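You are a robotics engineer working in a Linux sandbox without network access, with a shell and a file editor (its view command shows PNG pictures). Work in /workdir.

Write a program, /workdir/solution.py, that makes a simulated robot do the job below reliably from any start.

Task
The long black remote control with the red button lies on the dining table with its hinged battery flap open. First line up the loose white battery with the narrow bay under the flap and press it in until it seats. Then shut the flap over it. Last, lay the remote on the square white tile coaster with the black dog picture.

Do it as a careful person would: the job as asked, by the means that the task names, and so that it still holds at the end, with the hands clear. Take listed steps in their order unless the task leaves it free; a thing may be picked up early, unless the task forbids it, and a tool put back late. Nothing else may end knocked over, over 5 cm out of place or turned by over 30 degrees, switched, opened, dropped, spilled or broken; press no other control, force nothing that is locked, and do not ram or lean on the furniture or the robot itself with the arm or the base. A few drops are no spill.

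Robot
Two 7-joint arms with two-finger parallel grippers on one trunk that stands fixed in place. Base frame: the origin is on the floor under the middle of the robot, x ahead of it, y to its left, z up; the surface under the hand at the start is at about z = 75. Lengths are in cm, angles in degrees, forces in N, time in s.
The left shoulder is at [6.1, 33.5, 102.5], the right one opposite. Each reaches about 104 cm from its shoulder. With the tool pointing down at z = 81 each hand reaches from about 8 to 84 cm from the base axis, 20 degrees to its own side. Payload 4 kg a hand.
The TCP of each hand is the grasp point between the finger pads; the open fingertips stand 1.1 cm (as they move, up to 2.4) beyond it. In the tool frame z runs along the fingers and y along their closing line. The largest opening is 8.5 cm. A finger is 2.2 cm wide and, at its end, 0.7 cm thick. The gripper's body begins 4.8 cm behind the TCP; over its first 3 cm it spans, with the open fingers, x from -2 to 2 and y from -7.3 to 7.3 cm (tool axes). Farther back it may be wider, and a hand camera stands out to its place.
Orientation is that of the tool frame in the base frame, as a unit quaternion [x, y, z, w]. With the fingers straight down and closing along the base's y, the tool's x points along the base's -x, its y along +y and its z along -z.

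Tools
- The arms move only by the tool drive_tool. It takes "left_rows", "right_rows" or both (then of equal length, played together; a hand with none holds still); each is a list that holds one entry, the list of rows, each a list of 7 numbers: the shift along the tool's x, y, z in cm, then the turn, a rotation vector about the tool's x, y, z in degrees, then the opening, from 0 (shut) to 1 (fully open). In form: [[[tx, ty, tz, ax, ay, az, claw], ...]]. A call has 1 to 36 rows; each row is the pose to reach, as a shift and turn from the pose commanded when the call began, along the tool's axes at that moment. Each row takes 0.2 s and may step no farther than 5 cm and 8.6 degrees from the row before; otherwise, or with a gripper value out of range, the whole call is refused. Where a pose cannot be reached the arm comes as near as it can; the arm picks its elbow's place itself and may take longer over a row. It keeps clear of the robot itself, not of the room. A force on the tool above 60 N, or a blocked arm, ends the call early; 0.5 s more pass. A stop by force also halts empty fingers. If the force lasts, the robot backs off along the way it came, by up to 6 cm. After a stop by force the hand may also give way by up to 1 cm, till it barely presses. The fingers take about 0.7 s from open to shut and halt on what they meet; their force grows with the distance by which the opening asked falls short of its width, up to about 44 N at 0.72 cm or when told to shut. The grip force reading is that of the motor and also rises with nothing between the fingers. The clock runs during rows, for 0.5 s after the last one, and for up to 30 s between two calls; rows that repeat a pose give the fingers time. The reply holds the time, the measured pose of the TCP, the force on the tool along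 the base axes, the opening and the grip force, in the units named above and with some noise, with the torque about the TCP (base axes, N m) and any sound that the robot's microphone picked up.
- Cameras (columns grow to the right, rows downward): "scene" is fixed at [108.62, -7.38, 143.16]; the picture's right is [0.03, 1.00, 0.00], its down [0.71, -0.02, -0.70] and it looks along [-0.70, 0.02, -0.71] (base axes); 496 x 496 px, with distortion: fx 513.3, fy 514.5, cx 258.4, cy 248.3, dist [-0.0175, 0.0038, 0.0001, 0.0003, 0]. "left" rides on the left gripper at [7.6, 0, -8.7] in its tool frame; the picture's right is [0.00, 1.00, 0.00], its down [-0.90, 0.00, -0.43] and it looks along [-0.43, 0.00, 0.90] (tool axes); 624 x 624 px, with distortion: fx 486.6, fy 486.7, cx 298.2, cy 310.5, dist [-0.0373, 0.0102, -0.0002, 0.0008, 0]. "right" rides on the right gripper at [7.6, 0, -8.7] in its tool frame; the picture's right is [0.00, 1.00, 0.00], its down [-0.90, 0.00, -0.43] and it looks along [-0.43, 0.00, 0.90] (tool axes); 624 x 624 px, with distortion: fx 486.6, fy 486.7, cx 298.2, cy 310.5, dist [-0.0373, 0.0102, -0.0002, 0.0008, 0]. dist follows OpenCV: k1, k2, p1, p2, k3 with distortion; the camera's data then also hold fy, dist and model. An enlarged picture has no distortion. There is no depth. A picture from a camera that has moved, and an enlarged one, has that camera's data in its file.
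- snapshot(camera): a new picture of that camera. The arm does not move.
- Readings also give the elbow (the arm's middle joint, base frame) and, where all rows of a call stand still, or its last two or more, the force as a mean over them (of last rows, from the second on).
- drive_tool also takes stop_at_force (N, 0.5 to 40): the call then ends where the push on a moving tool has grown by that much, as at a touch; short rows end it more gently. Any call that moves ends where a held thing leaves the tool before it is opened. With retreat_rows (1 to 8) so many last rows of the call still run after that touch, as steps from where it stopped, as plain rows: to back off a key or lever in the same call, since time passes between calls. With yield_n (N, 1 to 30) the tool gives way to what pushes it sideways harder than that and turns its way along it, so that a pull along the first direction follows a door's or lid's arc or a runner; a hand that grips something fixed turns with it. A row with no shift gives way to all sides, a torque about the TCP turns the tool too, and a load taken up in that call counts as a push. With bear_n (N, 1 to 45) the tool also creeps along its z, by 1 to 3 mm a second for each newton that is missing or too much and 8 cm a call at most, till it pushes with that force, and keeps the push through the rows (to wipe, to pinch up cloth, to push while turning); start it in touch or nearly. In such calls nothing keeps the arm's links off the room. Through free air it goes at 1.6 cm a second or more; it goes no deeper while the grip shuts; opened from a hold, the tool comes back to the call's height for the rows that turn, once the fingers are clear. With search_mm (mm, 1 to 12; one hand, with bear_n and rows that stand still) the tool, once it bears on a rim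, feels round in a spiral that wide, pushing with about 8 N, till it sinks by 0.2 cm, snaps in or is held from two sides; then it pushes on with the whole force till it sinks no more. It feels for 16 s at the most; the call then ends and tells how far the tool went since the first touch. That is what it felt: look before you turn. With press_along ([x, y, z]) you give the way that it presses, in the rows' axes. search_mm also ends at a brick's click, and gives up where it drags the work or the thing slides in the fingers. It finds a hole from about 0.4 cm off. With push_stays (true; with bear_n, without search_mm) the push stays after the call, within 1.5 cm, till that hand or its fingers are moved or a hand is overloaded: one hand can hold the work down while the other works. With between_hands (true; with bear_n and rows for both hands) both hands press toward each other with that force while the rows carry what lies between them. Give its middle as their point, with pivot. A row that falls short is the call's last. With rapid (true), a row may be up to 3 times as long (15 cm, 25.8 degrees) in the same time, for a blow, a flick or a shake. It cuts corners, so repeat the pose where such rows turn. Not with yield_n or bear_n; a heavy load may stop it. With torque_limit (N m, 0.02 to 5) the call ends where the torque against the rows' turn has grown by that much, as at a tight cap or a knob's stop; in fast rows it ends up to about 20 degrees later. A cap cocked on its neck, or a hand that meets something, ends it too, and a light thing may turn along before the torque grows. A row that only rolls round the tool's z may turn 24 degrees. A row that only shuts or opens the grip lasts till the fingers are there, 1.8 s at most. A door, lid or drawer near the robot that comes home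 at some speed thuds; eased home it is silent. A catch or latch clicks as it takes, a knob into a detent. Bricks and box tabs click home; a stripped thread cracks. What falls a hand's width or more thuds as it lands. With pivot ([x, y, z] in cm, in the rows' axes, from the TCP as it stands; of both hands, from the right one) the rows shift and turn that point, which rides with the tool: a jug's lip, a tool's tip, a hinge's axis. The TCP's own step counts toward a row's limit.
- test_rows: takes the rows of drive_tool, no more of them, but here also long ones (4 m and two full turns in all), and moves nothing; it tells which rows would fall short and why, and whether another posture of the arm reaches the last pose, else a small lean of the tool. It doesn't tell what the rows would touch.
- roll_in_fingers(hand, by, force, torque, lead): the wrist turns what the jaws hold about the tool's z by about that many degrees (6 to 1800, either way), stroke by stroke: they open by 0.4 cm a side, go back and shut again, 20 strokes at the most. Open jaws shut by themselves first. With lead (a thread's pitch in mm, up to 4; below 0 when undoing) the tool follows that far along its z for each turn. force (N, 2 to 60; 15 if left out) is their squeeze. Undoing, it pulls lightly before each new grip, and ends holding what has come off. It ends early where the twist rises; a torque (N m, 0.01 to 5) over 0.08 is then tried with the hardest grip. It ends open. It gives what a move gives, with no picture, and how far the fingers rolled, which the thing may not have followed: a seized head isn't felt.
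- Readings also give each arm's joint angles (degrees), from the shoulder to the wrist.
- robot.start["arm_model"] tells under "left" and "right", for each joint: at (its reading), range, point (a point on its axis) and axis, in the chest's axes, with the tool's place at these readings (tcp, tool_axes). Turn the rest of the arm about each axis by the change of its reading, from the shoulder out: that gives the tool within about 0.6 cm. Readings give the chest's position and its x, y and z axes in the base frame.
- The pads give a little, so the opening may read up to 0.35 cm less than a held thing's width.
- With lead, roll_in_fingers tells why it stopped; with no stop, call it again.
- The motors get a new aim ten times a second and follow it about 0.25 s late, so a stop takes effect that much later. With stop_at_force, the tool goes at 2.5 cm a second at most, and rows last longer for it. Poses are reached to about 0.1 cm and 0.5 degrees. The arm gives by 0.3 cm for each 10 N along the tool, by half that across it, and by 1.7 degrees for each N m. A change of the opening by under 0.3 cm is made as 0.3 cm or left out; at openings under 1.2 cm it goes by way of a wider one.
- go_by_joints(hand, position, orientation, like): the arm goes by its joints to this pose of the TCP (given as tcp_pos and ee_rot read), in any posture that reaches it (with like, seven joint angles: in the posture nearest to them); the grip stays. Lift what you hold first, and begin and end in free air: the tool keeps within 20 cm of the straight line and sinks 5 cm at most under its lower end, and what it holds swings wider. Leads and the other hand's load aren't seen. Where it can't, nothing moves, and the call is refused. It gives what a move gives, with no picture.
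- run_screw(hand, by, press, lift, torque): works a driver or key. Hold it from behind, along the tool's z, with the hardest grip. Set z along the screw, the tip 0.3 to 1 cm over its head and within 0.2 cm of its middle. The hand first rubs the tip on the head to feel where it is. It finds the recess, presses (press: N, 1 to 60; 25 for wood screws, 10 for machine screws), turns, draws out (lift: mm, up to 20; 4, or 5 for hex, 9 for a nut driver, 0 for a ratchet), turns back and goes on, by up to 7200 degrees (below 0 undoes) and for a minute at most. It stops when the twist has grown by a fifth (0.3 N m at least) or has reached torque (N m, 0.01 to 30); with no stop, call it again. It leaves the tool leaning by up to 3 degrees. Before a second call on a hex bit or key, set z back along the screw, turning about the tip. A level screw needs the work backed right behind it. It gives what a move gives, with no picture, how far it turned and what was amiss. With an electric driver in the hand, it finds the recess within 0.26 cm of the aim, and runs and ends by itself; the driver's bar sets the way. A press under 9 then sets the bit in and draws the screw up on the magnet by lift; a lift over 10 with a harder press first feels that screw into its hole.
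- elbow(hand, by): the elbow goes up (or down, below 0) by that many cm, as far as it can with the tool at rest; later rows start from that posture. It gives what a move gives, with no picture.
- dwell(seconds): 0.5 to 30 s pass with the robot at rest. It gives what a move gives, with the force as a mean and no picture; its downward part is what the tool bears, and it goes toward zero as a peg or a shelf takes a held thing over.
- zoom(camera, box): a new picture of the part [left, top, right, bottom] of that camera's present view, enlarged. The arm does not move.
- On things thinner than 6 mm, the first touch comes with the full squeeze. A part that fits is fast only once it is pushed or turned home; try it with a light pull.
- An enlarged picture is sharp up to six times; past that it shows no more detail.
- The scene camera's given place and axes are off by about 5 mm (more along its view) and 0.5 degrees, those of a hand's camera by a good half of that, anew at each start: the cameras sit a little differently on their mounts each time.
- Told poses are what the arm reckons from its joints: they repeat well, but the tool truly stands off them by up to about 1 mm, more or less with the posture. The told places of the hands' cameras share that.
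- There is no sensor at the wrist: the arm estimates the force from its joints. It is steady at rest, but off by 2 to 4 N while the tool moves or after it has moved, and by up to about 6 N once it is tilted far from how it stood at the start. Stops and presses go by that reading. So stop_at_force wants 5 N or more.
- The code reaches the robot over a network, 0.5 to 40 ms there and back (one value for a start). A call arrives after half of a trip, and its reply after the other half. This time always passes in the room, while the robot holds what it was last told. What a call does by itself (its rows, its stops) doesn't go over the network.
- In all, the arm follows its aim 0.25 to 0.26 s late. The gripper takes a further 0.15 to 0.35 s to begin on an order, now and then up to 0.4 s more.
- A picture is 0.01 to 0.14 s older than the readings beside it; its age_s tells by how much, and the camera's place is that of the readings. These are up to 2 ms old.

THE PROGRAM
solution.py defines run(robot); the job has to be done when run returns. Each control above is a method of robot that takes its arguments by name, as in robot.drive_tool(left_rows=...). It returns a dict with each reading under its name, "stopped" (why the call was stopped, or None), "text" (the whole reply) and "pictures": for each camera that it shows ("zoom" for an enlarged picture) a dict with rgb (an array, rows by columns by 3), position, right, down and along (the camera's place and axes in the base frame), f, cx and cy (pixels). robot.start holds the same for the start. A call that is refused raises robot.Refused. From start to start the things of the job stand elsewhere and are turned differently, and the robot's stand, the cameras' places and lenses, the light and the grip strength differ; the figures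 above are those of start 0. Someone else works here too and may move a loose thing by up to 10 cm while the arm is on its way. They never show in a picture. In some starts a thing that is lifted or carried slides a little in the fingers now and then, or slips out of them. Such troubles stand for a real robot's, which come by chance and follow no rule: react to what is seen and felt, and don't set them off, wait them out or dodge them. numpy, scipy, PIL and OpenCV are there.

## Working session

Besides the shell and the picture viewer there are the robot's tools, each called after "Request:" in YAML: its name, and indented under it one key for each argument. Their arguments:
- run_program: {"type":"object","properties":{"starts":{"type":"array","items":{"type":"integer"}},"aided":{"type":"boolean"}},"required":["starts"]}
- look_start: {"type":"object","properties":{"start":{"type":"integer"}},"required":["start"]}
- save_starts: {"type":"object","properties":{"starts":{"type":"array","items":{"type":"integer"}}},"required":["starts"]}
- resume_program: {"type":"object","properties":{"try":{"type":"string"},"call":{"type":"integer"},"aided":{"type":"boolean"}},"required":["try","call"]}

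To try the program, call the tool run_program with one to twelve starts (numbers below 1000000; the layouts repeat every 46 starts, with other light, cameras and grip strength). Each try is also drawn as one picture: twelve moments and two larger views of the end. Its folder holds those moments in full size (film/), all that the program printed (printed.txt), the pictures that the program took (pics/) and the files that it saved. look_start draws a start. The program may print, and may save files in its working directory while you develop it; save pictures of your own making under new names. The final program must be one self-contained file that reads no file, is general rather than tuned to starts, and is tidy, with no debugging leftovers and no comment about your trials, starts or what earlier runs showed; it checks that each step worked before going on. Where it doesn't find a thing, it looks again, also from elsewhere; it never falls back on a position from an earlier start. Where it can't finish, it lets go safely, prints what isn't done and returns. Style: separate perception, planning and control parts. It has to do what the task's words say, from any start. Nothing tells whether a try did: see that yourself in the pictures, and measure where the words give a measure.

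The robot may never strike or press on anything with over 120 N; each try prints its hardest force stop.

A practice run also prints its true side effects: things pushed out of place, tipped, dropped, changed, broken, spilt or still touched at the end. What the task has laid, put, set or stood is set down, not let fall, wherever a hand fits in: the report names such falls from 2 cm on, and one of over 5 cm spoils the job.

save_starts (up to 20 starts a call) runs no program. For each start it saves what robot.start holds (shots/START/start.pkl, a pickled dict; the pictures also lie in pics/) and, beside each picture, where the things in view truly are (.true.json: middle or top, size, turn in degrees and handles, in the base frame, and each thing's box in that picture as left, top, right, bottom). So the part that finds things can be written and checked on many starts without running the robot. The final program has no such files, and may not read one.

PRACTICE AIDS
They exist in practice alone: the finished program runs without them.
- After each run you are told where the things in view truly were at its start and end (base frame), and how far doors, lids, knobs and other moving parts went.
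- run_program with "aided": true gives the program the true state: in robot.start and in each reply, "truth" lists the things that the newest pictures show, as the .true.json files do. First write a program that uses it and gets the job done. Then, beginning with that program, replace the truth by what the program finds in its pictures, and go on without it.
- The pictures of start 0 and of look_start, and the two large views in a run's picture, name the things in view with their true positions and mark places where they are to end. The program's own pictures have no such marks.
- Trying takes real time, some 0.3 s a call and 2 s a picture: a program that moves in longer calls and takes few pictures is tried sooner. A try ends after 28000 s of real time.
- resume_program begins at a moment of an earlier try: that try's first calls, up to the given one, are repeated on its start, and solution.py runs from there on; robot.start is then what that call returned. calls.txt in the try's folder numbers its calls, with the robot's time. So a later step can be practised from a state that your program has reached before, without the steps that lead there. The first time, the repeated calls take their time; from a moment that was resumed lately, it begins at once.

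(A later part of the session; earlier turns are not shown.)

```bash
cd /workdir && cat src/a_head.py
```

```text
"""Seat the loose battery in the remote control, shut its flap and lay the remote on the coaster.

The file has four parts: shapes and geometry, perception, planning and control.
Lengths are in cm, angles in degrees, forces in N; places are in the robot's base frame.
"""
import itertools
from collections import Counter
from dataclasses import dataclass, replace
from functools import cached_property, lru_cache

import cv2
import numpy as np
from scipy import ndimage
from scipy.spatial import cKDTree
from scipy.spatial.transform import Rotation

# ======================================================================================
# Shapes and geometry
# ======================================================================================

HANDS = ("left", "right")
X, Y, Z = np.eye(3)
TABLE_Z = 75.0
FULL_GAP = 8.5
CAMERA = np.array([7.6, 0.0, -8.7])      # a hand's camera in the tool frame

# The remote's frame: origin under its middle, x across it toward the bay's plus contact,
# y along it toward the red button, z up.
REMOTE_WIDTH = 7.2
REMOTE_LENGTH = 17.5
RED_BUTTON = np.array([0.0, 6.3, 2.3])
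HINGE = np.array([0.0, -3.95, 2.2])
SEAT = np.array([0.0, -6.21, 1.1])       # middle of the seated battery
PLATE_HEIGHT = 0.4                       # the floor of the bay
FLAP_OPEN = 118.0

# The battery's frame: origin at its middle, x toward its plus end.
BATTERY_RADIUS = 0.7
BATTERY_LENGTH = 4.9
NUB_LENGTH = 0.08

COASTER_SIDE = 10.0
COASTER_HEIGHT = 0.8


class Trouble(Exception):
    """A step could not be carried out as planned."""
    blame = 0.5                          # how much this speaks against the grip that was used


class Slip(Trouble):
    blame = 0.15


def sind(angle):
    return np.sin(np.radians(angle))


def cosd(angle):
    return np.cos(np.radians(angle))


def wrap(angle):
    return (angle + 180.0) % 360.0 - 180.0


def frame(place=(0.0, 0.0, 0.0), axis=Z, angle=0.0):
    """4 x 4 pose: turned by angle about axis, with its origin at place."""
    pose = np.eye(4)
    pose[:3, :3] = cv2.Rodrigues(np.radians(angle) * np.asarray(axis, float))[0]
    pose[:3, 3] = place
    return pose


def turn(axis, angle):
    return frame(axis=axis, angle=angle)


def shifted(pose, step):
    """The pose moved by a step along the base axes."""
    return frame(step) @ pose


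def carry(pose, points):
    """Points given in a frame, expressed in the frame's parent."""
    return np.asarray(points) @ pose[:3, :3].T + pose[:3, 3]


def backed(tool, distance):
    """A tool pose drawn back along its fingers."""
    return tool @ frame(-distance * Z)


def pointing(place, heading, tilt=0.0):
    """Tool pose with the fingers down and the camera toward heading; tilt swings the fingers that way too."""
    return frame(place, Z, heading) @ turn(X, 180.0) @ turn(Y, tilt)


inverse = np.linalg.inv


def box(xs, ys, zs):
    return np.array(list(itertools.product(xs, ys, zs)), float)


def bevelled_box(xs, ys, zs, bevel):
    inset = [(low + bevel, high - bevel) for low, high in (xs, ys, zs)]
    return np.vstack([box(xs, inset[1], inset[2]), box(inset[0], ys, inset[2]), box(inset[0], inset[1], zs)])


def cylinder(radius, xs, sides=24):
    return np.array([[x, radius * cosd(a), radius * sind(a)] for x in xs for a in np.arange(sides) * 360 / sides])


def flap_frame(angle):
    """The flap in the remote's frame: origin on the hinge, -y along the flap, z out of its top."""
    return frame(HINGE, X, -angle)


def remote_shape(flap):
    """Shapes are lists of convex parts, each given by its corners."""
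    width = (-REMOTE_WIDTH / 2, REMOTE_WIDTH / 2)
    body = bevelled_box(width, (-3.75, 8.75), (0.0, 2.0), 0.25)
    plate = box(width, (-8.7, -3.5), (0.0, PLATE_HEIGHT))
    tabs = [box(xs, (-6.9, -5.52), (PLATE_HEIGHT, 1.5)) for xs in ((-2.9, -2.6), (2.6, 2.9))]
    shell = np.vstack([box(width, (-4.85, -0.15), (0.1,)), box(width, (-4.8, -0.48), (-1.6,))])
    lip = box((-1.25, 1.25), (-5.9, -4.7), (-0.45, -0.1))
    return [body, plate, *tabs, carry(flap_frame(flap), shell), carry(flap_frame(flap), lip)]


BATTERY_SHAPE = [cylinder(BATTERY_RADIUS + 0.01, (-BATTERY_LENGTH / 2, BATTERY_LENGTH / 2 - NUB_LENGTH))]
COASTER_SHAPE = [box(*[(-COASTER_SIDE / 2, COASTER_SIDE / 2)] * 2, (0.0, COASTER_HEIGHT))]


def fingertip(gap):
    """How far the fingertips stand beyond the TCP at this opening."""
    return float(np.interp(gap, (0.0, 1.4, 2.6, 5.08, 7.32, 8.5), (2.42, 2.42, 2.37, 2.08, 1.54, 1.1)))


def pad_shape(gap):
    """The two finger pads, in the tool frame."""
    half, tip = gap / 2, fingertip(gap)
    outline = [(1.1, tip - 3.75), (1.1, tip - 0.45), (0.97, tip - 0.13), (0.65, tip)]
    return [np.array([[sign * x, side * y, z] for x, z in outline for sign in (1, -1) for y in (half, half + 0.68)])
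            for side in (1, -1)]


def finger_shape(gap):
    """Pads, finger backs and links, in the tool frame."""
    half, tip = gap / 2, fingertip(gap)
    knuckle_y, knuckle_z = np.interp(gap, (0, FULL_GAP), (5.8, 6.6)), np.interp(gap, (0, FULL_GAP), (-6.3, -9.2))
    back = box((-0.75, 0.75), (half + 0.6, half + 1.35), (tip - 4.4, tip - 0.6))
    joint = box((-1.4, 1.4), (half + 0.3, half + 2.9), (tip - 5.0, tip - 3.8))
    link = np.vstack([box((-1.4, 1.4), (half + 1.9, half + 2.9), (tip - 4.9, tip - 3.9)),
                      box((-1.4, 1.4), (knuckle_y - 0.6, knuckle_y + 0.6), (knuckle_z - 0.6, knuckle_z + 0.6))])
    inner = np.vstack([box((-2, 2), (half + 0.2, half + 1.4), (tip - 5.2, tip - 4.2)), box((-2, 2), (0.7, 1.9), (-8.0,))])
    return pad_shape(gap) + [part * (1, side, 1) for part in (back, joint, link, inner) for side in (1, -1)]


def gripper_shape(gap):
    """The whole hand up to the wrist, in the tool frame."""
    return finger_shape(gap) + [
        box((-2.0, 2.0), (-3.8, 3.8), (-8.0, -4.8)), carry(turn(Y, -90), cylinder(4.6, (-31.0, -8.0), 8)),
        box((-5.3, -3.5), (-2.0, 2.0), (-13.0, -8.5)), box((6.5, 10.2), (-2.2, 2.2), (-11.5, -7.5)),
        box((0.0, 8.7), (-5.0, 5.0), (-17.0, -13.5))]


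def placed(shape, pose):
    return [carry(pose, part) for part in shape]


def cloud(shape, spacing=0.5):
    """Points spread over a shape, for distance checks."""
    points = []
    for part in shape:
        for a, b in itertools.combinations(part, 2):
            points.append(np.linspace(a, b, int(np.linalg.norm(b - a) / spacing) + 2))
    points = np.vstack(points)
    return points[np.unique(np.round(points / spacing), axis=0, return_index=True)[1]]


@dataclass(frozen=True)
class Thing:
    """How a thing lies. Only where it rests on another one is it raised over the table or tilted."""
    x: float
    y: float
    yaw: float
    base: float = 0.0                    # height of its underside's middle over the table
    tilt_x: float = 0.0
    tilt_y: float = 0.0
    origin_height = 0.0

    @property
    def pose(self):
        place = (self.x, self.y, TABLE_Z + self.base + self.origin_height)
        return frame(place, Z, self.yaw) @ turn(Y, self.tilt_y) @ turn(X, self.tilt_x)

    @property
    def shape(self):
        return placed(self.parts, self.pose)

    def laid(self, x, y, yaw, base=0.0):
        return replace(self, x=x, y=y, yaw=yaw, base=base, tilt_x=0.0, tilt_y=0.0)

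    def footprint(self, count=5):
        """A grid of points on its underside, in its own frame."""
        spread = [np.linspace(-side / 2, side / 2, count) for side in self.size]
        return box(*spread, (-self.origin_height,))

    def is_under(self, points, margin=0.0):
        """Which of the points are over its footprint?"""
        return np.all(np.abs(carry(inverse(self.pose), points)[..., :2]) < np.array(self.size) / 2 + margin, axis=-1)


@dataclass(frozen=True)
class Remote(Thing):
    flap: float = FLAP_OPEN
    size = (REMOTE_WIDTH, REMOTE_LENGTH)

    @property
    def parts(self):
        return remote_shape(self.flap)


class Battery(Thing):
    """Its yaw points to the plus end once that is known."""
    size, parts, origin_height = (BATTERY_LENGTH, 2 * BATTERY_RADIUS), BATTERY_SHAPE, BATTERY_RADIUS


class Coaster(Thing):
    size, parts = (COASTER_SIDE, COASTER_SIDE), COASTER_SHAPE


def apart(a, b):
    return float(np.hypot(a.x - b.x, a.y - b.y))


def lies_in_bay(battery, remote):
    """Does the battery lie level and lengthwise between the contacts?"""
    across, along, _ = carry(inverse(remote.pose), battery.pose[:3, 3]) - SEAT
    return (abs(across) < 0.5 and abs(along) < 0.65 and abs(battery.tilt_y) < 8
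            and abs(sind(battery.yaw - remote.yaw)) < sind(10))
```

```bash
cd /workdir && sed -n 1,300p src/b_see.py
```

```text
# ======================================================================================
# Perception
# ======================================================================================

CELL = 0.25                              # size of a pixel in a top view
AREA_X, AREA_Y = (35.0, 110.0), (-65.0, 65.0)
CLUTTER_TOP = 16.0                       # how high over the table other things are looked for
FLAP_GUESSES = (FLAP_OPEN, 75.0, 35.0, 0.0)
COMPASS = np.array([cosd(np.arange(0, 180, 15)), sind(np.arange(0, 180, 15))])


class View:
    """One picture with its camera. For a hand's camera: also the tool's pose, its opening and the mount."""

    def __init__(self, picture, tool=None, gap=None, mount=None):
        self.rgb = picture["rgb"]
        self.origin = np.asarray(picture["position"], float) if mount is None else carry(tool, mount)
        self.axes = np.array([picture["right"], picture["down"], picture["along"]], float)
        self.focal = np.array([picture["f"], picture.get("fy", picture["f"])], float)
        self.centre = np.array([picture["cx"], picture["cy"]], float)
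        self.lens = np.zeros(5) if picture.get("dist") is None else np.asarray(picture["dist"], float)
        self.tool, self.gap = tool, gap
        self.slack = 1.0 if mount is None else 0.3      # how far a thing may be from where it shows
        palm = box((-2.2, 2.2), (-3.8, 3.8), (-8.0, -4.8))
        self.hidden = self.cover([] if tool is None else placed(finger_shape(gap) + [palm], tool),
                                 margin=0.6 if mount is None else 0.08)

    def depth(self, points):
        return np.maximum((np.asarray(points) - self.origin) @ self.axes[2], 0.3)

    def project(self, points):
        x, y = np.moveaxis((np.asarray(points) - self.origin) @ self.axes[:2].T, -1, 0) / self.depth(points)
        k1, k2, p1, p2, k3 = self.lens
        r2 = np.minimum(x * x + y * y, 1.5)
        gain = 1 + r2 * (k1 + r2 * (k2 + r2 * k3))
        bent = np.stack([x * gain + 2 * p1 * x * y + p2 * (r2 + 2 * x * x),
                         y * gain + 2 * p2 * x * y + p1 * (r2 + 2 * y * y)], -1)
        return bent * self.focal + self.centre

    def scale(self, points):
        """Pixels per cm at these points."""
        return self.focal[0] / self.depth(points)

    def cover(self, shape, margin):
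        """Mask of the pixels that a shape, grown by margin, covers."""
        mask = np.zeros(self.rgb.shape[:2], np.uint8)
        for part in shape:
            outline = cv2.convexHull(np.clip(self.project(part), -20000, 20000).astype(np.int32))
            cv2.fillConvexPoly(mask, outline, 1)
            cv2.polylines(mask, [outline], True, 1, int(2 * margin * self.scale(part).min()) + 1)
        return mask.astype(np.float32)

    def sees(self, points, hidden=0.0):
        return sample(np.maximum(self.hidden, hidden), self.project(points), outside=1.0) == 0

    def at(self, image, points):
        return sample(image, self.project(points))

    @cached_property
    def log_rgb(self):
        return np.log(cv2.GaussianBlur(self.rgb.astype(np.float32), (0, 0), 0.9) + 8.0)

    @cached_property
    def warmth(self):
        """High on wood, lit or in shadow; near zero on black and white things."""
        return self.log_rgb[..., 0] - self.log_rgb[..., 2]

    @cached_property
    def blackness(self):
        return -self.warmth - 0.35 * self.log_rgb[..., 0]

    @cached_property
    def whiteness(self):
        return self.log_rgb[..., 2]

    @cached_property
    def hue(self):
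        return self.log_rgb[..., 0] - self.log_rgb[..., 1]

    @cached_property
    def table_tint(self):
        """The warmth and the hue of the bare table in this picture."""
        grid = table_grid(0.0, 1.0)
        grid = grid[self.sees(grid)]
        warmth = self.at(self.warmth, grid)
        if np.sum(warmth > 0.7) < 10:
            return np.inf, 0.0
        level = max(np.percentile(warmth, 70), 0.8)
        return level, np.median(self.at(self.hue, grid)[warmth > min(level, warmth.max()) - 0.2])

    @cached_property
    def wood(self):
        """Mask of the pixels that show bare table."""
        warmth, hue = self.table_tint
        wood = (self.warmth > warmth - 0.35) & (np.abs(self.hue - hue) < 0.3) & (self.hidden == 0)
        return cv2.morphologyEx(wood.astype(np.float32), cv2.MORPH_OPEN, np.ones((5, 5)))

    @cached_property
    def redness(self):
        red, green, blue = np.moveaxis(self.log_rgb, -1, 0)
        return red - green - 0.6 * np.maximum(green - blue, 0)


def sample(image, pixels, outside=None):
    """Image values at real-valued pixel places, in any array shape."""
    flat = np.asarray(pixels).reshape(-1, 2)
    border = {"mode": "nearest"} if outside is None else {"mode": "constant", "cval": outside}
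    return ndimage.map_coordinates(image, flat[:, ::-1].T, order=1, **border).reshape(np.shape(pixels)[:-1])


def table_grid(height, cell=CELL):
    x, y = np.meshgrid(np.arange(*AREA_X, cell), np.arange(*AREA_Y, cell), indexing="ij")
    return np.stack([x, y, np.full_like(x, TABLE_Z + height)], -1)


# ---- fitting a shape's outline to the edges in a picture -----------------------------

@dataclass
class Fit:
    values: np.ndarray
    match: float                         # share of the visible outline that lies on an edge, the worst way round
    seen: float                          # share of the outline that is visible

    @property
    def quality(self):
        return self.match * self.seen ** 0.3


def outline_points(view, shape, spacing):
    """Points on a shape's outline, as weights of two corners each, with their outward normals."""
    polygons, first, second, share, normals, owner = [], [], [], [], [], []
    offset = 0
    for index, part in enumerate(shape):
        pixels = view.project(part)
        ring = cv2.convexHull(pixels.astype(np.float32), returnPoints=False)[:, 0]
        ahead = np.roll(ring, -1)
        edges = pixels[ahead] - pixels[ring]
        lengths = np.maximum(np.linalg.norm(edges, axis=1), 1e-6)
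        outward = np.c_[edges[:, 1], -edges[:, 0]] / lengths[:, None]
        polygons.append((outward, np.sum(outward * pixels[ring], axis=1)))
        ends = np.cumsum(lengths)
        count = int(np.clip(ends[-1] / (spacing * view.scale(part).mean()), 4, 400))
        walk = (np.arange(count) + 0.5) * ends[-1] / count
        edge = np.searchsorted(ends, walk)
        first.append(ring[edge] + offset)
        second.append(ahead[edge] + offset)
        share.append(1 - (ends[edge] - walk) / lengths[edge])
        normals.append(outward[edge])
        owner.append(np.full(count, index))
        offset += len(part)
    first, second, share, normals, owner = map(np.concatenate, (first, second, share, normals, owner))
    corners = np.vstack(shape)
    points = corners[first] + share[:, None] * (corners[second] - corners[first])
    beside = view.project(points) + normals * (0.15 * view.scale(points))[:, None]
    free = np.ones(len(points), bool)
    for index, (outward, limits) in enumerate(polygons):
        free &= (owner == index) | np.any(beside @ outward.T > limits, axis=1)
    return first[free], second[free], share[free, None], normals[free]


def find_edges(image, blind, pixels, normals, reach, either_way):
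    """Along each normal: where the image falls off (or, either way, changes) most near the pixel, and by how much."""
    steps = np.arange(-np.ceil(reach.max()) - 3, np.ceil(reach.max()) + 4)
    places = pixels[:, None] + normals[:, None] * steps[:, None]
    profile, unseen = sample(image, places), sample(blind, places, outside=1.0) > 0
    fall = profile[:, :-4] + profile[:, 1:-3] - profile[:, 3:-1] - profile[:, 4:]
    fall = np.where(unseen[:, :-4] | unseen[:, 4:], 0.0, np.abs(fall) if either_way else fall / 2)
    steps = steps[2:-2]
    score = np.minimum(fall, 0.5 + 0.3 * fall) * np.exp(-0.5 * (steps / reach[:, None]) ** 2)
    peak = (fall[:, 1:-1] >= fall[:, :-2]) & (fall[:, 1:-1] >= fall[:, 2:]) & (np.abs(steps[1:-1]) <= reach[:, None])
    best = np.argmax(np.where(peak, score[:, 1:-1], -1.0), axis=1) + 1
    rows = np.arange(len(pixels))
    before, top, after = (fall[rows, best + k] for k in (-1, 0, 1))
    fine = np.clip(0.5 * (after - before) / np.maximum(2 * top - before - after, 1e-6), -0.5, 0.5)
    return steps[best] + fine, np.where(peak[rows, best - 1], top, 0.0)


def edge_terms(view, image, blind, shape_of, values, doubt, width, spacing, either_way):
    """For points on the outline: if they are seen, their normals, the nearest edges, and how the values move them."""
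    first, second, share, normals = outline_points(view, shape_of(values), spacing)

    def points_at(trial):
        corners = np.vstack(shape_of(trial))
        return corners[first] + share * (corners[second] - corners[first])

    points = points_at(values)
    pixels, scale = view.project(points), view.scale(points)
    span = np.maximum(width * scale, 2.5)
    offset, contrast = find_edges(image, blind, pixels, normals, span, either_way)
    slopes = np.stack([np.sum((view.project(points_at(values + nudge)) - pixels) * normals, axis=1) / 0.01 / scale
                       for nudge in np.diag(0.01 * doubt)], axis=1)
    return view.sees(points, blind), normals, offset / scale, contrast, slopes, 0.3 * span / scale, scale


def fit_outline(sights, shape_of, guess, doubt, reach, spacing=0.3, either_way=False):
    """Adjust the values behind shape_of until the shape's outline runs where the images fall off.

    sights holds (view, image, mask of blind pixels) for each picture; doubt says how far each value may be off,
    reach how far (cm) to search for edges at first.
    """
    guess, doubt = np.array(guess, float), np.array(doubt, float)
    values, fit = guess.copy(), Fit(guess, 0.0, 0.0)
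    finest = 0.15 if len(sights) == 1 else 0.4           # several cameras never quite agree
    for width in np.geomspace(reach, finest, 4).repeat(2):
        terms = [edge_terms(*sight, shape_of, values, doubt, width, spacing, either_way) for sight in sights]
        seen, normals, offset, contrast, slopes, spread, scale = map(np.concatenate, zip(*terms))
        if seen.sum() < 8:
            return Fit(values, 0.0, 0.0)
        trust = seen * np.clip(contrast / 0.25, 0, 1) ** 2
        step = np.zeros(len(values))
        for _ in range(4):
            weight = trust / (spread ** 2 + (offset - slopes @ step) ** 2)
            step = np.linalg.solve(slopes.T @ (slopes * weight[:, None]) + np.eye(len(values)),
                                   slopes.T @ (weight * offset) - (values - guess) / doubt)
        values = values + step * doubt
        on_edge = (contrast > 0.12) & (np.abs(offset - slopes @ step) < np.maximum(finest / 1.5, 1.5 / scale))
        facing = np.abs(normals[seen] @ COMPASS) ** 3
        fit = Fit(values, float(np.min(on_edge[seen] @ facing / (facing.sum(axis=0) + 0.5))), float(seen.mean()))
    return fit


def fit_thing(views, thing, reach, doubt=None, hidden=0.0, either_way=False):
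    """Refine the fields of a thing that doubt names, in one view or several together. Returns the thing and its fit."""
    doubt = doubt or {"x": 2.0, "y": 2.0, "yaw": 20.0}
    sights = [(view, view.blackness if isinstance(thing, Remote) else view.whiteness, np.maximum(view.hidden, hidden))
              for view in views]

    def changed(values):
        return replace(thing, **dict(zip(doubt, map(float, values))))

    fit = fit_outline(sights, lambda values: changed(values).shape, [getattr(thing, name) for name in doubt],
                      list(doubt.values()), reach, 0.15 if isinstance(thing, Battery) else 0.3, either_way)
    return changed(fit.values), fit


def camera_mount(view):
    """Where a hand's camera truly sits in the tool frame, judged by the open pads; None if they are not clear."""
    view.hidden = view.cover(placed(finger_shape(view.gap)[2:], view.tool), margin=0.1)
    light = cv2.GaussianBlur(view.rgb[..., 0].astype(np.float32), (0, 0), 0.9)
    fit = fit_outline([(view, -2 * light / light.mean(), view.hidden)],
                      lambda off: placed(pad_shape(view.gap), view.tool @ frame(-off)),
                      np.zeros(3), (0.5, 0.5, 0.5), 0.8, spacing=0.08)
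    return carry(inverse(view.tool), view.origin) + fit.values if fit.match > 0.6 else None


# ---- finding the three things ----------------------------------------------------------

def peaks(score, radius, count):
    """Indices of the highest local maxima of a map."""
    top = (score == ndimage.maximum_filter(score, size=2 * radius + 1)) & (score > 0)
    spots = np.argwhere(top)
    return spots[np.argsort(-score[top])[:count]]


def bright_rectangles(view, length, width, height, hidden, count):
    """Likely places (x, y, yaw) of a bright rectangle that lies at this height over the table."""
    grid = table_grid(height)
    white = cv2.GaussianBlur(view.at(view.whiteness, grid), (0, 0), 0.8)
    seen = cv2.erode(view.sees(grid, hidden).astype(np.float32), np.ones((3, 3)))
    rise = np.stack(np.gradient(white))
    rise *= seen / np.maximum(np.linalg.norm(rise, axis=0), 0.12)
    size = int(np.hypot(length, width) / 2 / CELL) + 2
    yaws = np.arange(0, 90 if length == width else 180, 7.5)
    scores = []
    for yaw in yaws:
        kernel = np.zeros((2, 2 * size + 1, 2 * size + 1), np.float32)
        for side, (out, span) in enumerate([(length, width), (width, length)] * 2):
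            normal, along = (np.array([cosd(a), sind(a)]) for a in (yaw + 90 * side, yaw + 90 * side + 90))
            for step in np.arange(-span / 2 + CELL / 2, span / 2, CELL):
                i, j = np.round((normal * out / 2 + along * step) / CELL).astype(int) + size
                kernel[:, i, j] -= normal * CELL / (2 * (length + width))
        scores.append(sum(cv2.filter2D(rise[k], -1, kernel[k], borderType=cv2.BORDER_CONSTANT) for k in (0, 1)))
    best = np.max(scores, axis=0)
    return [(*grid[i, j, :2], yaws[np.argmax([score[i, j] for score in scores])])
            for i, j in peaks(best - 0.2, 8, count)]


def patch(pose, xs, ys, z, count=9):
    """A grid of points on a level rectangle in a thing's frame."""
    return carry(pose, box(np.linspace(*xs, count), np.linspace(*ys, count), (z,)))


REMOTE_FACE = np.vstack([patch(np.eye(4), (-3, 3), (-3.3, 5.0), 2.0), patch(np.eye(4), (-3, 3), (-8.2, -4.5), 0.4, 5)])


def looks_white(view, inside, around, hidden):
    """Are the points inside brighter in blue and less warm than those around them?"""
    inside, around = inside[view.sees(inside, hidden)], around[view.sees(around, hidden)]
    if len(inside) < 10 or len(around) < 10:
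        return False
    return (np.percentile(view.at(view.whiteness, inside), 60) > np.percentile(view.at(view.whiteness, around), 40) + 0.4
            and np.median(view.at(view.warmth, inside)) < 0.65)


def is_battery(view, battery, fit, hidden=0.0):
    inside = patch(battery.pose, (-2.0, 2.0), (-0.25, 0.25), 0.2)
    around = patch(battery.pose, (-4.0, 4.0), (-2.5, 2.5), -BATTERY_RADIUS)
    return fit.match > 0.7 and fit.seen > 0.55 and looks_white(view, inside, around, hidden)
```

```bash
cd /workdir && sed -n 301,560p src/b_see.py
```

```text
def is_coaster(view, coaster, fit, hidden=0.0):
    inside = patch(coaster.pose, (-4.3, 4.3), (-4.3, 4.3), COASTER_HEIGHT, 15)
    if fit.match < 0.65 or fit.seen < 0.3 or not looks_white(view, inside, patch(coaster.pose, (-9, 9), (-9, 9), 0), hidden):
        return False
    middle = patch(coaster.pose, (-2.5, 2.5), (-2.5, 2.5), COASTER_HEIGHT, 15)
    seen = view.sees(middle, hidden)
    white = np.percentile(view.at(view.whiteness, inside[view.sees(inside, hidden)]), 70)
    return seen.mean() < 0.7 or np.mean(view.at(view.whiteness, middle[seen]) < white - 0.25) > 0.1


def bare_share(view, remote):
    """How much of the remote's face shows bare table instead."""
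    face = carry(remote.pose, REMOTE_FACE)
    face = face[view.sees(face, view.cover(remote.shape[-2:], 0.2) if remote.flap > 25 else 0.0)]
    return np.sum(view.at(view.wood, face)) / max(len(face), 10)


def is_remote(view, remote, fit, least_match=0.45):
    return fit.match > least_match and fit.seen > 0.25 and bare_share(view, remote) <= 0.1


def at_height(view, thing, base):
    """The thing moved along the view's line of sight till it lies at this height."""
    place = thing.pose[:3, 3]
    ray = view.origin - place
    return thing.laid(*(place + ray * (base - thing.base) / ray[2])[:2], thing.yaw, base)


def battery_candidates(view, hidden, remote):
    for x, y, yaw in bright_rectangles(view, BATTERY_LENGTH, 2 * BATTERY_RADIUS, BATTERY_RADIUS, hidden, 5):
        guess = Battery(x, y, yaw)
        for base in (0.0, 1.1, 2.0) if remote.is_under(guess.pose[:3, 3], margin=2.0) else (0.0,):
            battery, fit = fit_thing([view], at_height(view, guess, base), 0.6, hidden=hidden)
            if is_battery(view, battery, fit, hidden):
                yield battery, fit


def coaster_candidates(view, hidden, expected=None):
    guesses = [Coaster(*place) for place in bright_rectangles(view, COASTER_SIDE, COASTER_SIDE, COASTER_HEIGHT, hidden, 4)]
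    for guess in guesses + ([expected] if expected else []):
        coaster, fit = fit_thing([view], guess, 1.0 + view.slack, hidden=hidden)
        if is_coaster(view, coaster, fit, hidden):
            yield coaster, fit


def remote_candidates(view):
    """Start from small red spots, find the way the black body runs from there, then fit its outline."""
    grid = table_grid(RED_BUTTON[2])
    red = view.at(view.redness, grid) * view.sees(grid)
    spots = cv2.GaussianBlur(red, (0, 0), 2.0) - cv2.GaussianBlur(red, (0, 0), 6.0)
    yaws = np.arange(0.0, 360.0, 5.0)
    for i, j in peaks(spots - 0.12, 8, 4):
        guesses = [Remote(*(grid[i, j] - carry(turn(Z, yaw), RED_BUTTON))[:2], yaw) for yaw in yaws]
        points = np.array([carry(guess.pose, REMOTE_FACE) for guess in guesses])
        black = np.where(view.sees(points), np.clip(view.at(view.blackness, points), -2.4, -1.7), -2.0).mean(axis=1)
        crests = np.flatnonzero(black == ndimage.maximum_filter1d(black, 9, mode="wrap"))
        for k, flap in itertools.product(crests[np.argsort(-black[crests])[:2]], FLAP_GUESSES):
            remote, fit = fit_remote(view, replace(guesses[k], flap=flap), 1.2)
            if is_remote(view, remote, fit) and np.linalg.norm(carry(remote.pose, RED_BUTTON) - grid[i, j]) < 1.2:
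                yield remote, fit


def fit_remote(view, remote, reach):
    found, fit = fit_thing([view], remote, reach, {"x": 2.0, "y": 2.0, "yaw": 20.0, "flap": 5.0})
    return replace(found, flap=float(np.clip(found.flap, 0.0, 125.0))), fit


def refind_remote(view, remote, hidden=0.0):
    """The remote's exact pose in a close view, if it still lies about where it did."""
    doubt = {"x": 1.0, "y": 1.0, "yaw": 0.2, "flap": 0.5}
    if remote.tilt_x or remote.tilt_y:
        doubt |= {"base": 0.1, "tilt_x": 0.5, "tilt_y": 1.0}
    found, fit = fit_thing([view], remote, 0.9, doubt, hidden)
    if not is_remote(view, found, fit, least_match=0.3) or apart(found, remote) > 1.5:
        raise Trouble("the remote control is not where it was")
    return found


def refind_battery(view, battery):
    """The battery's exact pose in a close view, if it still lies about where it did."""
    found, fit = fit_thing([view], battery, 1.2)
    if not is_battery(view, found, fit):                 # in a lamp's glare the table is as bright as the battery
        found, fit = fit_thing([view], battery, 0.7, either_way=True)
    if fit.match < 0.7 or view.at(view.warmth, found.pose[:3, 3]) > 0.65 or apart(found, battery) > 1.8:
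        raise Trouble("the battery is not where it was")
    return found


def battery_in_bay(view, remote):
    """Does a close view show the battery lying lengthwise in the bay?"""
    x, y, z = carry(remote.pose, SEAT)
    seated = Battery(x, y, remote.yaw, z - TABLE_Z - BATTERY_RADIUS)
    found, fit = fit_thing([view], seated, 0.8, {"x": 1.0, "y": 1.0, "yaw": 10.0, "base": 0.4})
    return fit.match > 0.45 and fit.seen > 0.4 and lies_in_bay(found, remote)


def with_polarity(view, battery):
    """The battery turned so that its x points to the plus end, judged by the end that faces the camera."""
    if carry(inverse(battery.pose), view.origin)[0] < 0:
        battery = replace(battery, yaw=wrap(battery.yaw + 180))
    return battery if nub_contrast(view, battery) > 0.5 else replace(battery, yaw=wrap(battery.yaw + 180))


def nub_contrast(view, battery):
    """How much the middle of the end toward the battery's x stands out from the rest of that end."""
    def colour(radii, out):
        ring = [[BATTERY_LENGTH / 2 + out, r * cosd(a), r * sind(a)] for r in radii for a in range(0, 360, 30)]
        return np.stack([view.at(view.log_rgb[..., k], carry(battery.pose, ring)) for k in range(3)], -1)

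    face = np.median(colour((0.42, 0.52), 0.0), axis=0)
    return float(np.percentile(np.linalg.norm(colour((0.05, 0.12, 0.2), 0.06) - face, axis=1), 70))


def battery_in_hand(view, grasp):
    """Refine the held battery's pose in the tool frame. The pads leave it free only in their own plane."""
    def pose_of(values):
        return frame((values[0], 0.0, values[1])) @ grasp @ frame(axis=inverse(grasp)[:3, 1], angle=values[2])

    def shape_of(values):
        return placed(BATTERY_SHAPE, view.tool @ pose_of(values))

    blue = np.exp(view.whiteness)
    image = 2.5 * blue / np.median(view.at(blue, np.vstack(shape_of(np.zeros(3))) * 0.8 + 0.2 * carry(view.tool, grasp[:3, 3])))
    sights = [(view, image, view.hidden)]
    fit = fit_outline(sights, shape_of, np.zeros(3), (0.8, 0.005, 0.1), 0.5, spacing=0.08)
    if fit.match < 0.85:
        fits = [fit_outline(sights, shape_of, (slid, 0.0, 0.0), (0.8, 0.25, 6.0), 0.7, spacing=0.08)
                for slid in (0.0, -0.8, 0.8)]
        fit = max(fits + [fit], key=lambda fit: fit.match)
    return pose_of(fit.values), fit


# ---- the table and what else stands on it ----------------------------------------------

def table_inland(views):
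    """Map, in cells of 1 cm, of how far each place lies inside the table's edge."""
    grid = table_grid(0.0, 1.0)
    bare = np.any([view.sees(grid) & (view.at(view.wood, grid) > 0.5) & (view.at(view.warmth, grid) > view.table_tint[0] - 0.2)
                   for view in views if view.tool is not None], axis=0)
    labels, count = ndimage.label(ndimage.binary_opening(bare, np.ones((5, 5))))
    top = np.zeros(bare.shape, np.uint8)
    if count:
        largest = labels == np.argmax(np.bincount(labels.ravel())[1:]) + 1
        cv2.fillConvexPoly(top, cv2.convexHull(np.argwhere(largest)[:, ::-1].astype(np.int32)), 1)
    return ndimage.distance_transform_edt(top) - ndimage.distance_transform_edt(1 - top)


def on_map(chart, points):
    return sample(chart, (np.asarray(points)[..., :2] - (AREA_X[0], AREA_Y[0]))[..., ::-1])


def find_clutter(views, inland, things):
    """Points filling all else on the table: the space that no view sees through, built up from the table."""
    grid = table_grid(0.0, 1.0)[inland > 2.0]
    space = grid + np.arange(0.5, CLUTTER_TOP)[:, None, None] * Z
    clear, foreign = np.zeros((2,) + space.shape[:2], bool)
    for view in views:
        pixels, wood = view.project(space), view.wood
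        shrink = 2 * int(0.6 * view.slack * view.scale(grid).mean()) + 1
        known = view.cover([part for thing in things for part in thing.shape], view.slack + 0.5)
        clear |= sample(cv2.erode(wood, np.ones((shrink, shrink))), pixels, outside=0.0) > 0.5
        if view.tool is not None:
            foreign |= view.sees(space, known) & (sample(wood, pixels) < 0.5)
    solid = np.logical_and.accumulate(~clear, axis=0) & np.logical_or.accumulate(foreign[::-1], axis=0)[::-1]
    return space[solid & foreign[0]]


@dataclass(frozen=True)
class Scene:
    remote: Remote
    battery: Battery                     # None once it is in the bay, or if it is not in sight
    coaster: Coaster
    clutter: np.ndarray
    inland: np.ndarray

    @property
    def on_coaster(self):
        return apart(self.remote, self.coaster) < 1.5


def most_likely(views, candidates, inland, near=None):
    """The best fit on the table and the view it is from; of look-alikes, rather the one near another thing."""
    found = [(fit.quality - 0.25 * view.slack - (0.004 * apart(thing, near) if near else 0.0), thing, view)
             for view in views for thing, fit in candidates(view)
             if on_map(inland, thing.pose[:3, 3]) > -2.0 - max(thing.size) / 2]
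    return max(found, key=lambda entry: entry[0])[1:] if found else (None, None)


def showing(views, thing):
    """The hands' views in which most of a thing is in the picture."""
    points = carry(thing.pose, thing.footprint())
    return [view for view in views if view.tool is not None and view.sees(points).mean() > 0.5]


def fit_jointly(views, guesses, reach, doubt):
    """The best of some guesses, each refined in all the views together."""
    views = showing(views, guesses[0])
    if len(views) < 2:
        return guesses[0]
    return max((fit_thing(views, guess, reach, doubt) for guess in guesses), key=lambda entry: entry[1].match)[0]


def with_support(views, remote, coaster, best_view):
    """The remote as it rests: on the table, flat on the coaster, or propped up by the coaster or the battery."""
    if coaster.is_under(remote.pose[:3, 3], margin=-1.5):
        return at_height(best_view, remote, COASTER_HEIGHT)
    guesses = [replace(remote, base=0.3, flap=flap) for flap in (FLAP_OPEN, 0.0)]
    doubt = {"x": 2.0, "y": 2.0, "yaw": 10.0, "flap": 5.0, "base": 0.7, "tilt_x": 4.0, "tilt_y": 8.0}
    propped = fit_jointly(views, guesses, 1.5, doubt)
    underside = carry(propped.pose, propped.footprint(15))
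    heights, on_coaster = underside[:, 2] - TABLE_Z, coaster.is_under(underside, margin=-0.4)
    if not on_coaster.any() and (heights.max() < 1.0 or propped.base < 0.35):
        return remote
    return replace(propped, base=propped.base + max(0.0, np.max(COASTER_HEIGHT * on_coaster - heights) - 0.2))


def with_flap(views, remote):
    """The remote's best fit, with the flap's angle that suits all views together."""
    trials = [[(view, *fit_remote(view, replace(remote, flap=flap), 0.6 + view.slack)) for view in views]
              for flap in FLAP_GUESSES]
    fits = max(trials, key=lambda trial: sum(fit.match * fit.seen for _, _, fit in trial))
    return max(fits, key=lambda entry: entry[2].quality - 0.25 * entry[0].slack)[1]


def find_battery(views, inland, remote, coaster):
    """The loose battery, on the table or on the remote; None if it is not in sight."""
    battery, best_view = most_likely(
        views, lambda view: battery_candidates(view, view.cover(coaster.shape, view.slack), remote), inland, near=remote)
    if battery is None or not remote.is_under(battery.pose[:3, 3], margin=3.0):
        return battery
    guesses = [at_height(best_view, battery, base) for base in (0.5, 0.0, 1.1, 2.0)]
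    raised = fit_jointly(views, guesses, 0.8, {"x": 2.0, "y": 2.0, "yaw": 15.0, "base": 1.0, "tilt_y": 5.0})
    if remote.base == 0 and remote.is_under(raised.pose[:3, 3], margin=0.3):
        return replace(raised, base=max(raised.base, PLATE_HEIGHT))
    return at_height(best_view, battery, 0.0)


def read_scene(views, battery_loose, earlier=None):
    """The scene that these views show together. Raises Trouble where the remote or the coaster is missing."""
    inland = table_inland(views)
    remote, best_view = most_likely(views, remote_candidates, inland)
    if remote is None:
        raise Trouble("the remote control is not in sight")
    expected = earlier and earlier.coaster
    coaster, _ = most_likely(views, lambda view: coaster_candidates(view, view.cover(remote.shape, view.slack), expected),
                             inland)
    if coaster is None:
        raise Trouble("the coaster is not in sight")
    remote = with_flap(views, with_support(views, remote, coaster, best_view))
    battery = find_battery(views, inland, remote, coaster) if battery_loose else None
    things = [thing for thing in (remote, battery, coaster) if thing]
    return Scene(remote, battery, coaster, find_clutter(views, inland, things), inland)
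```

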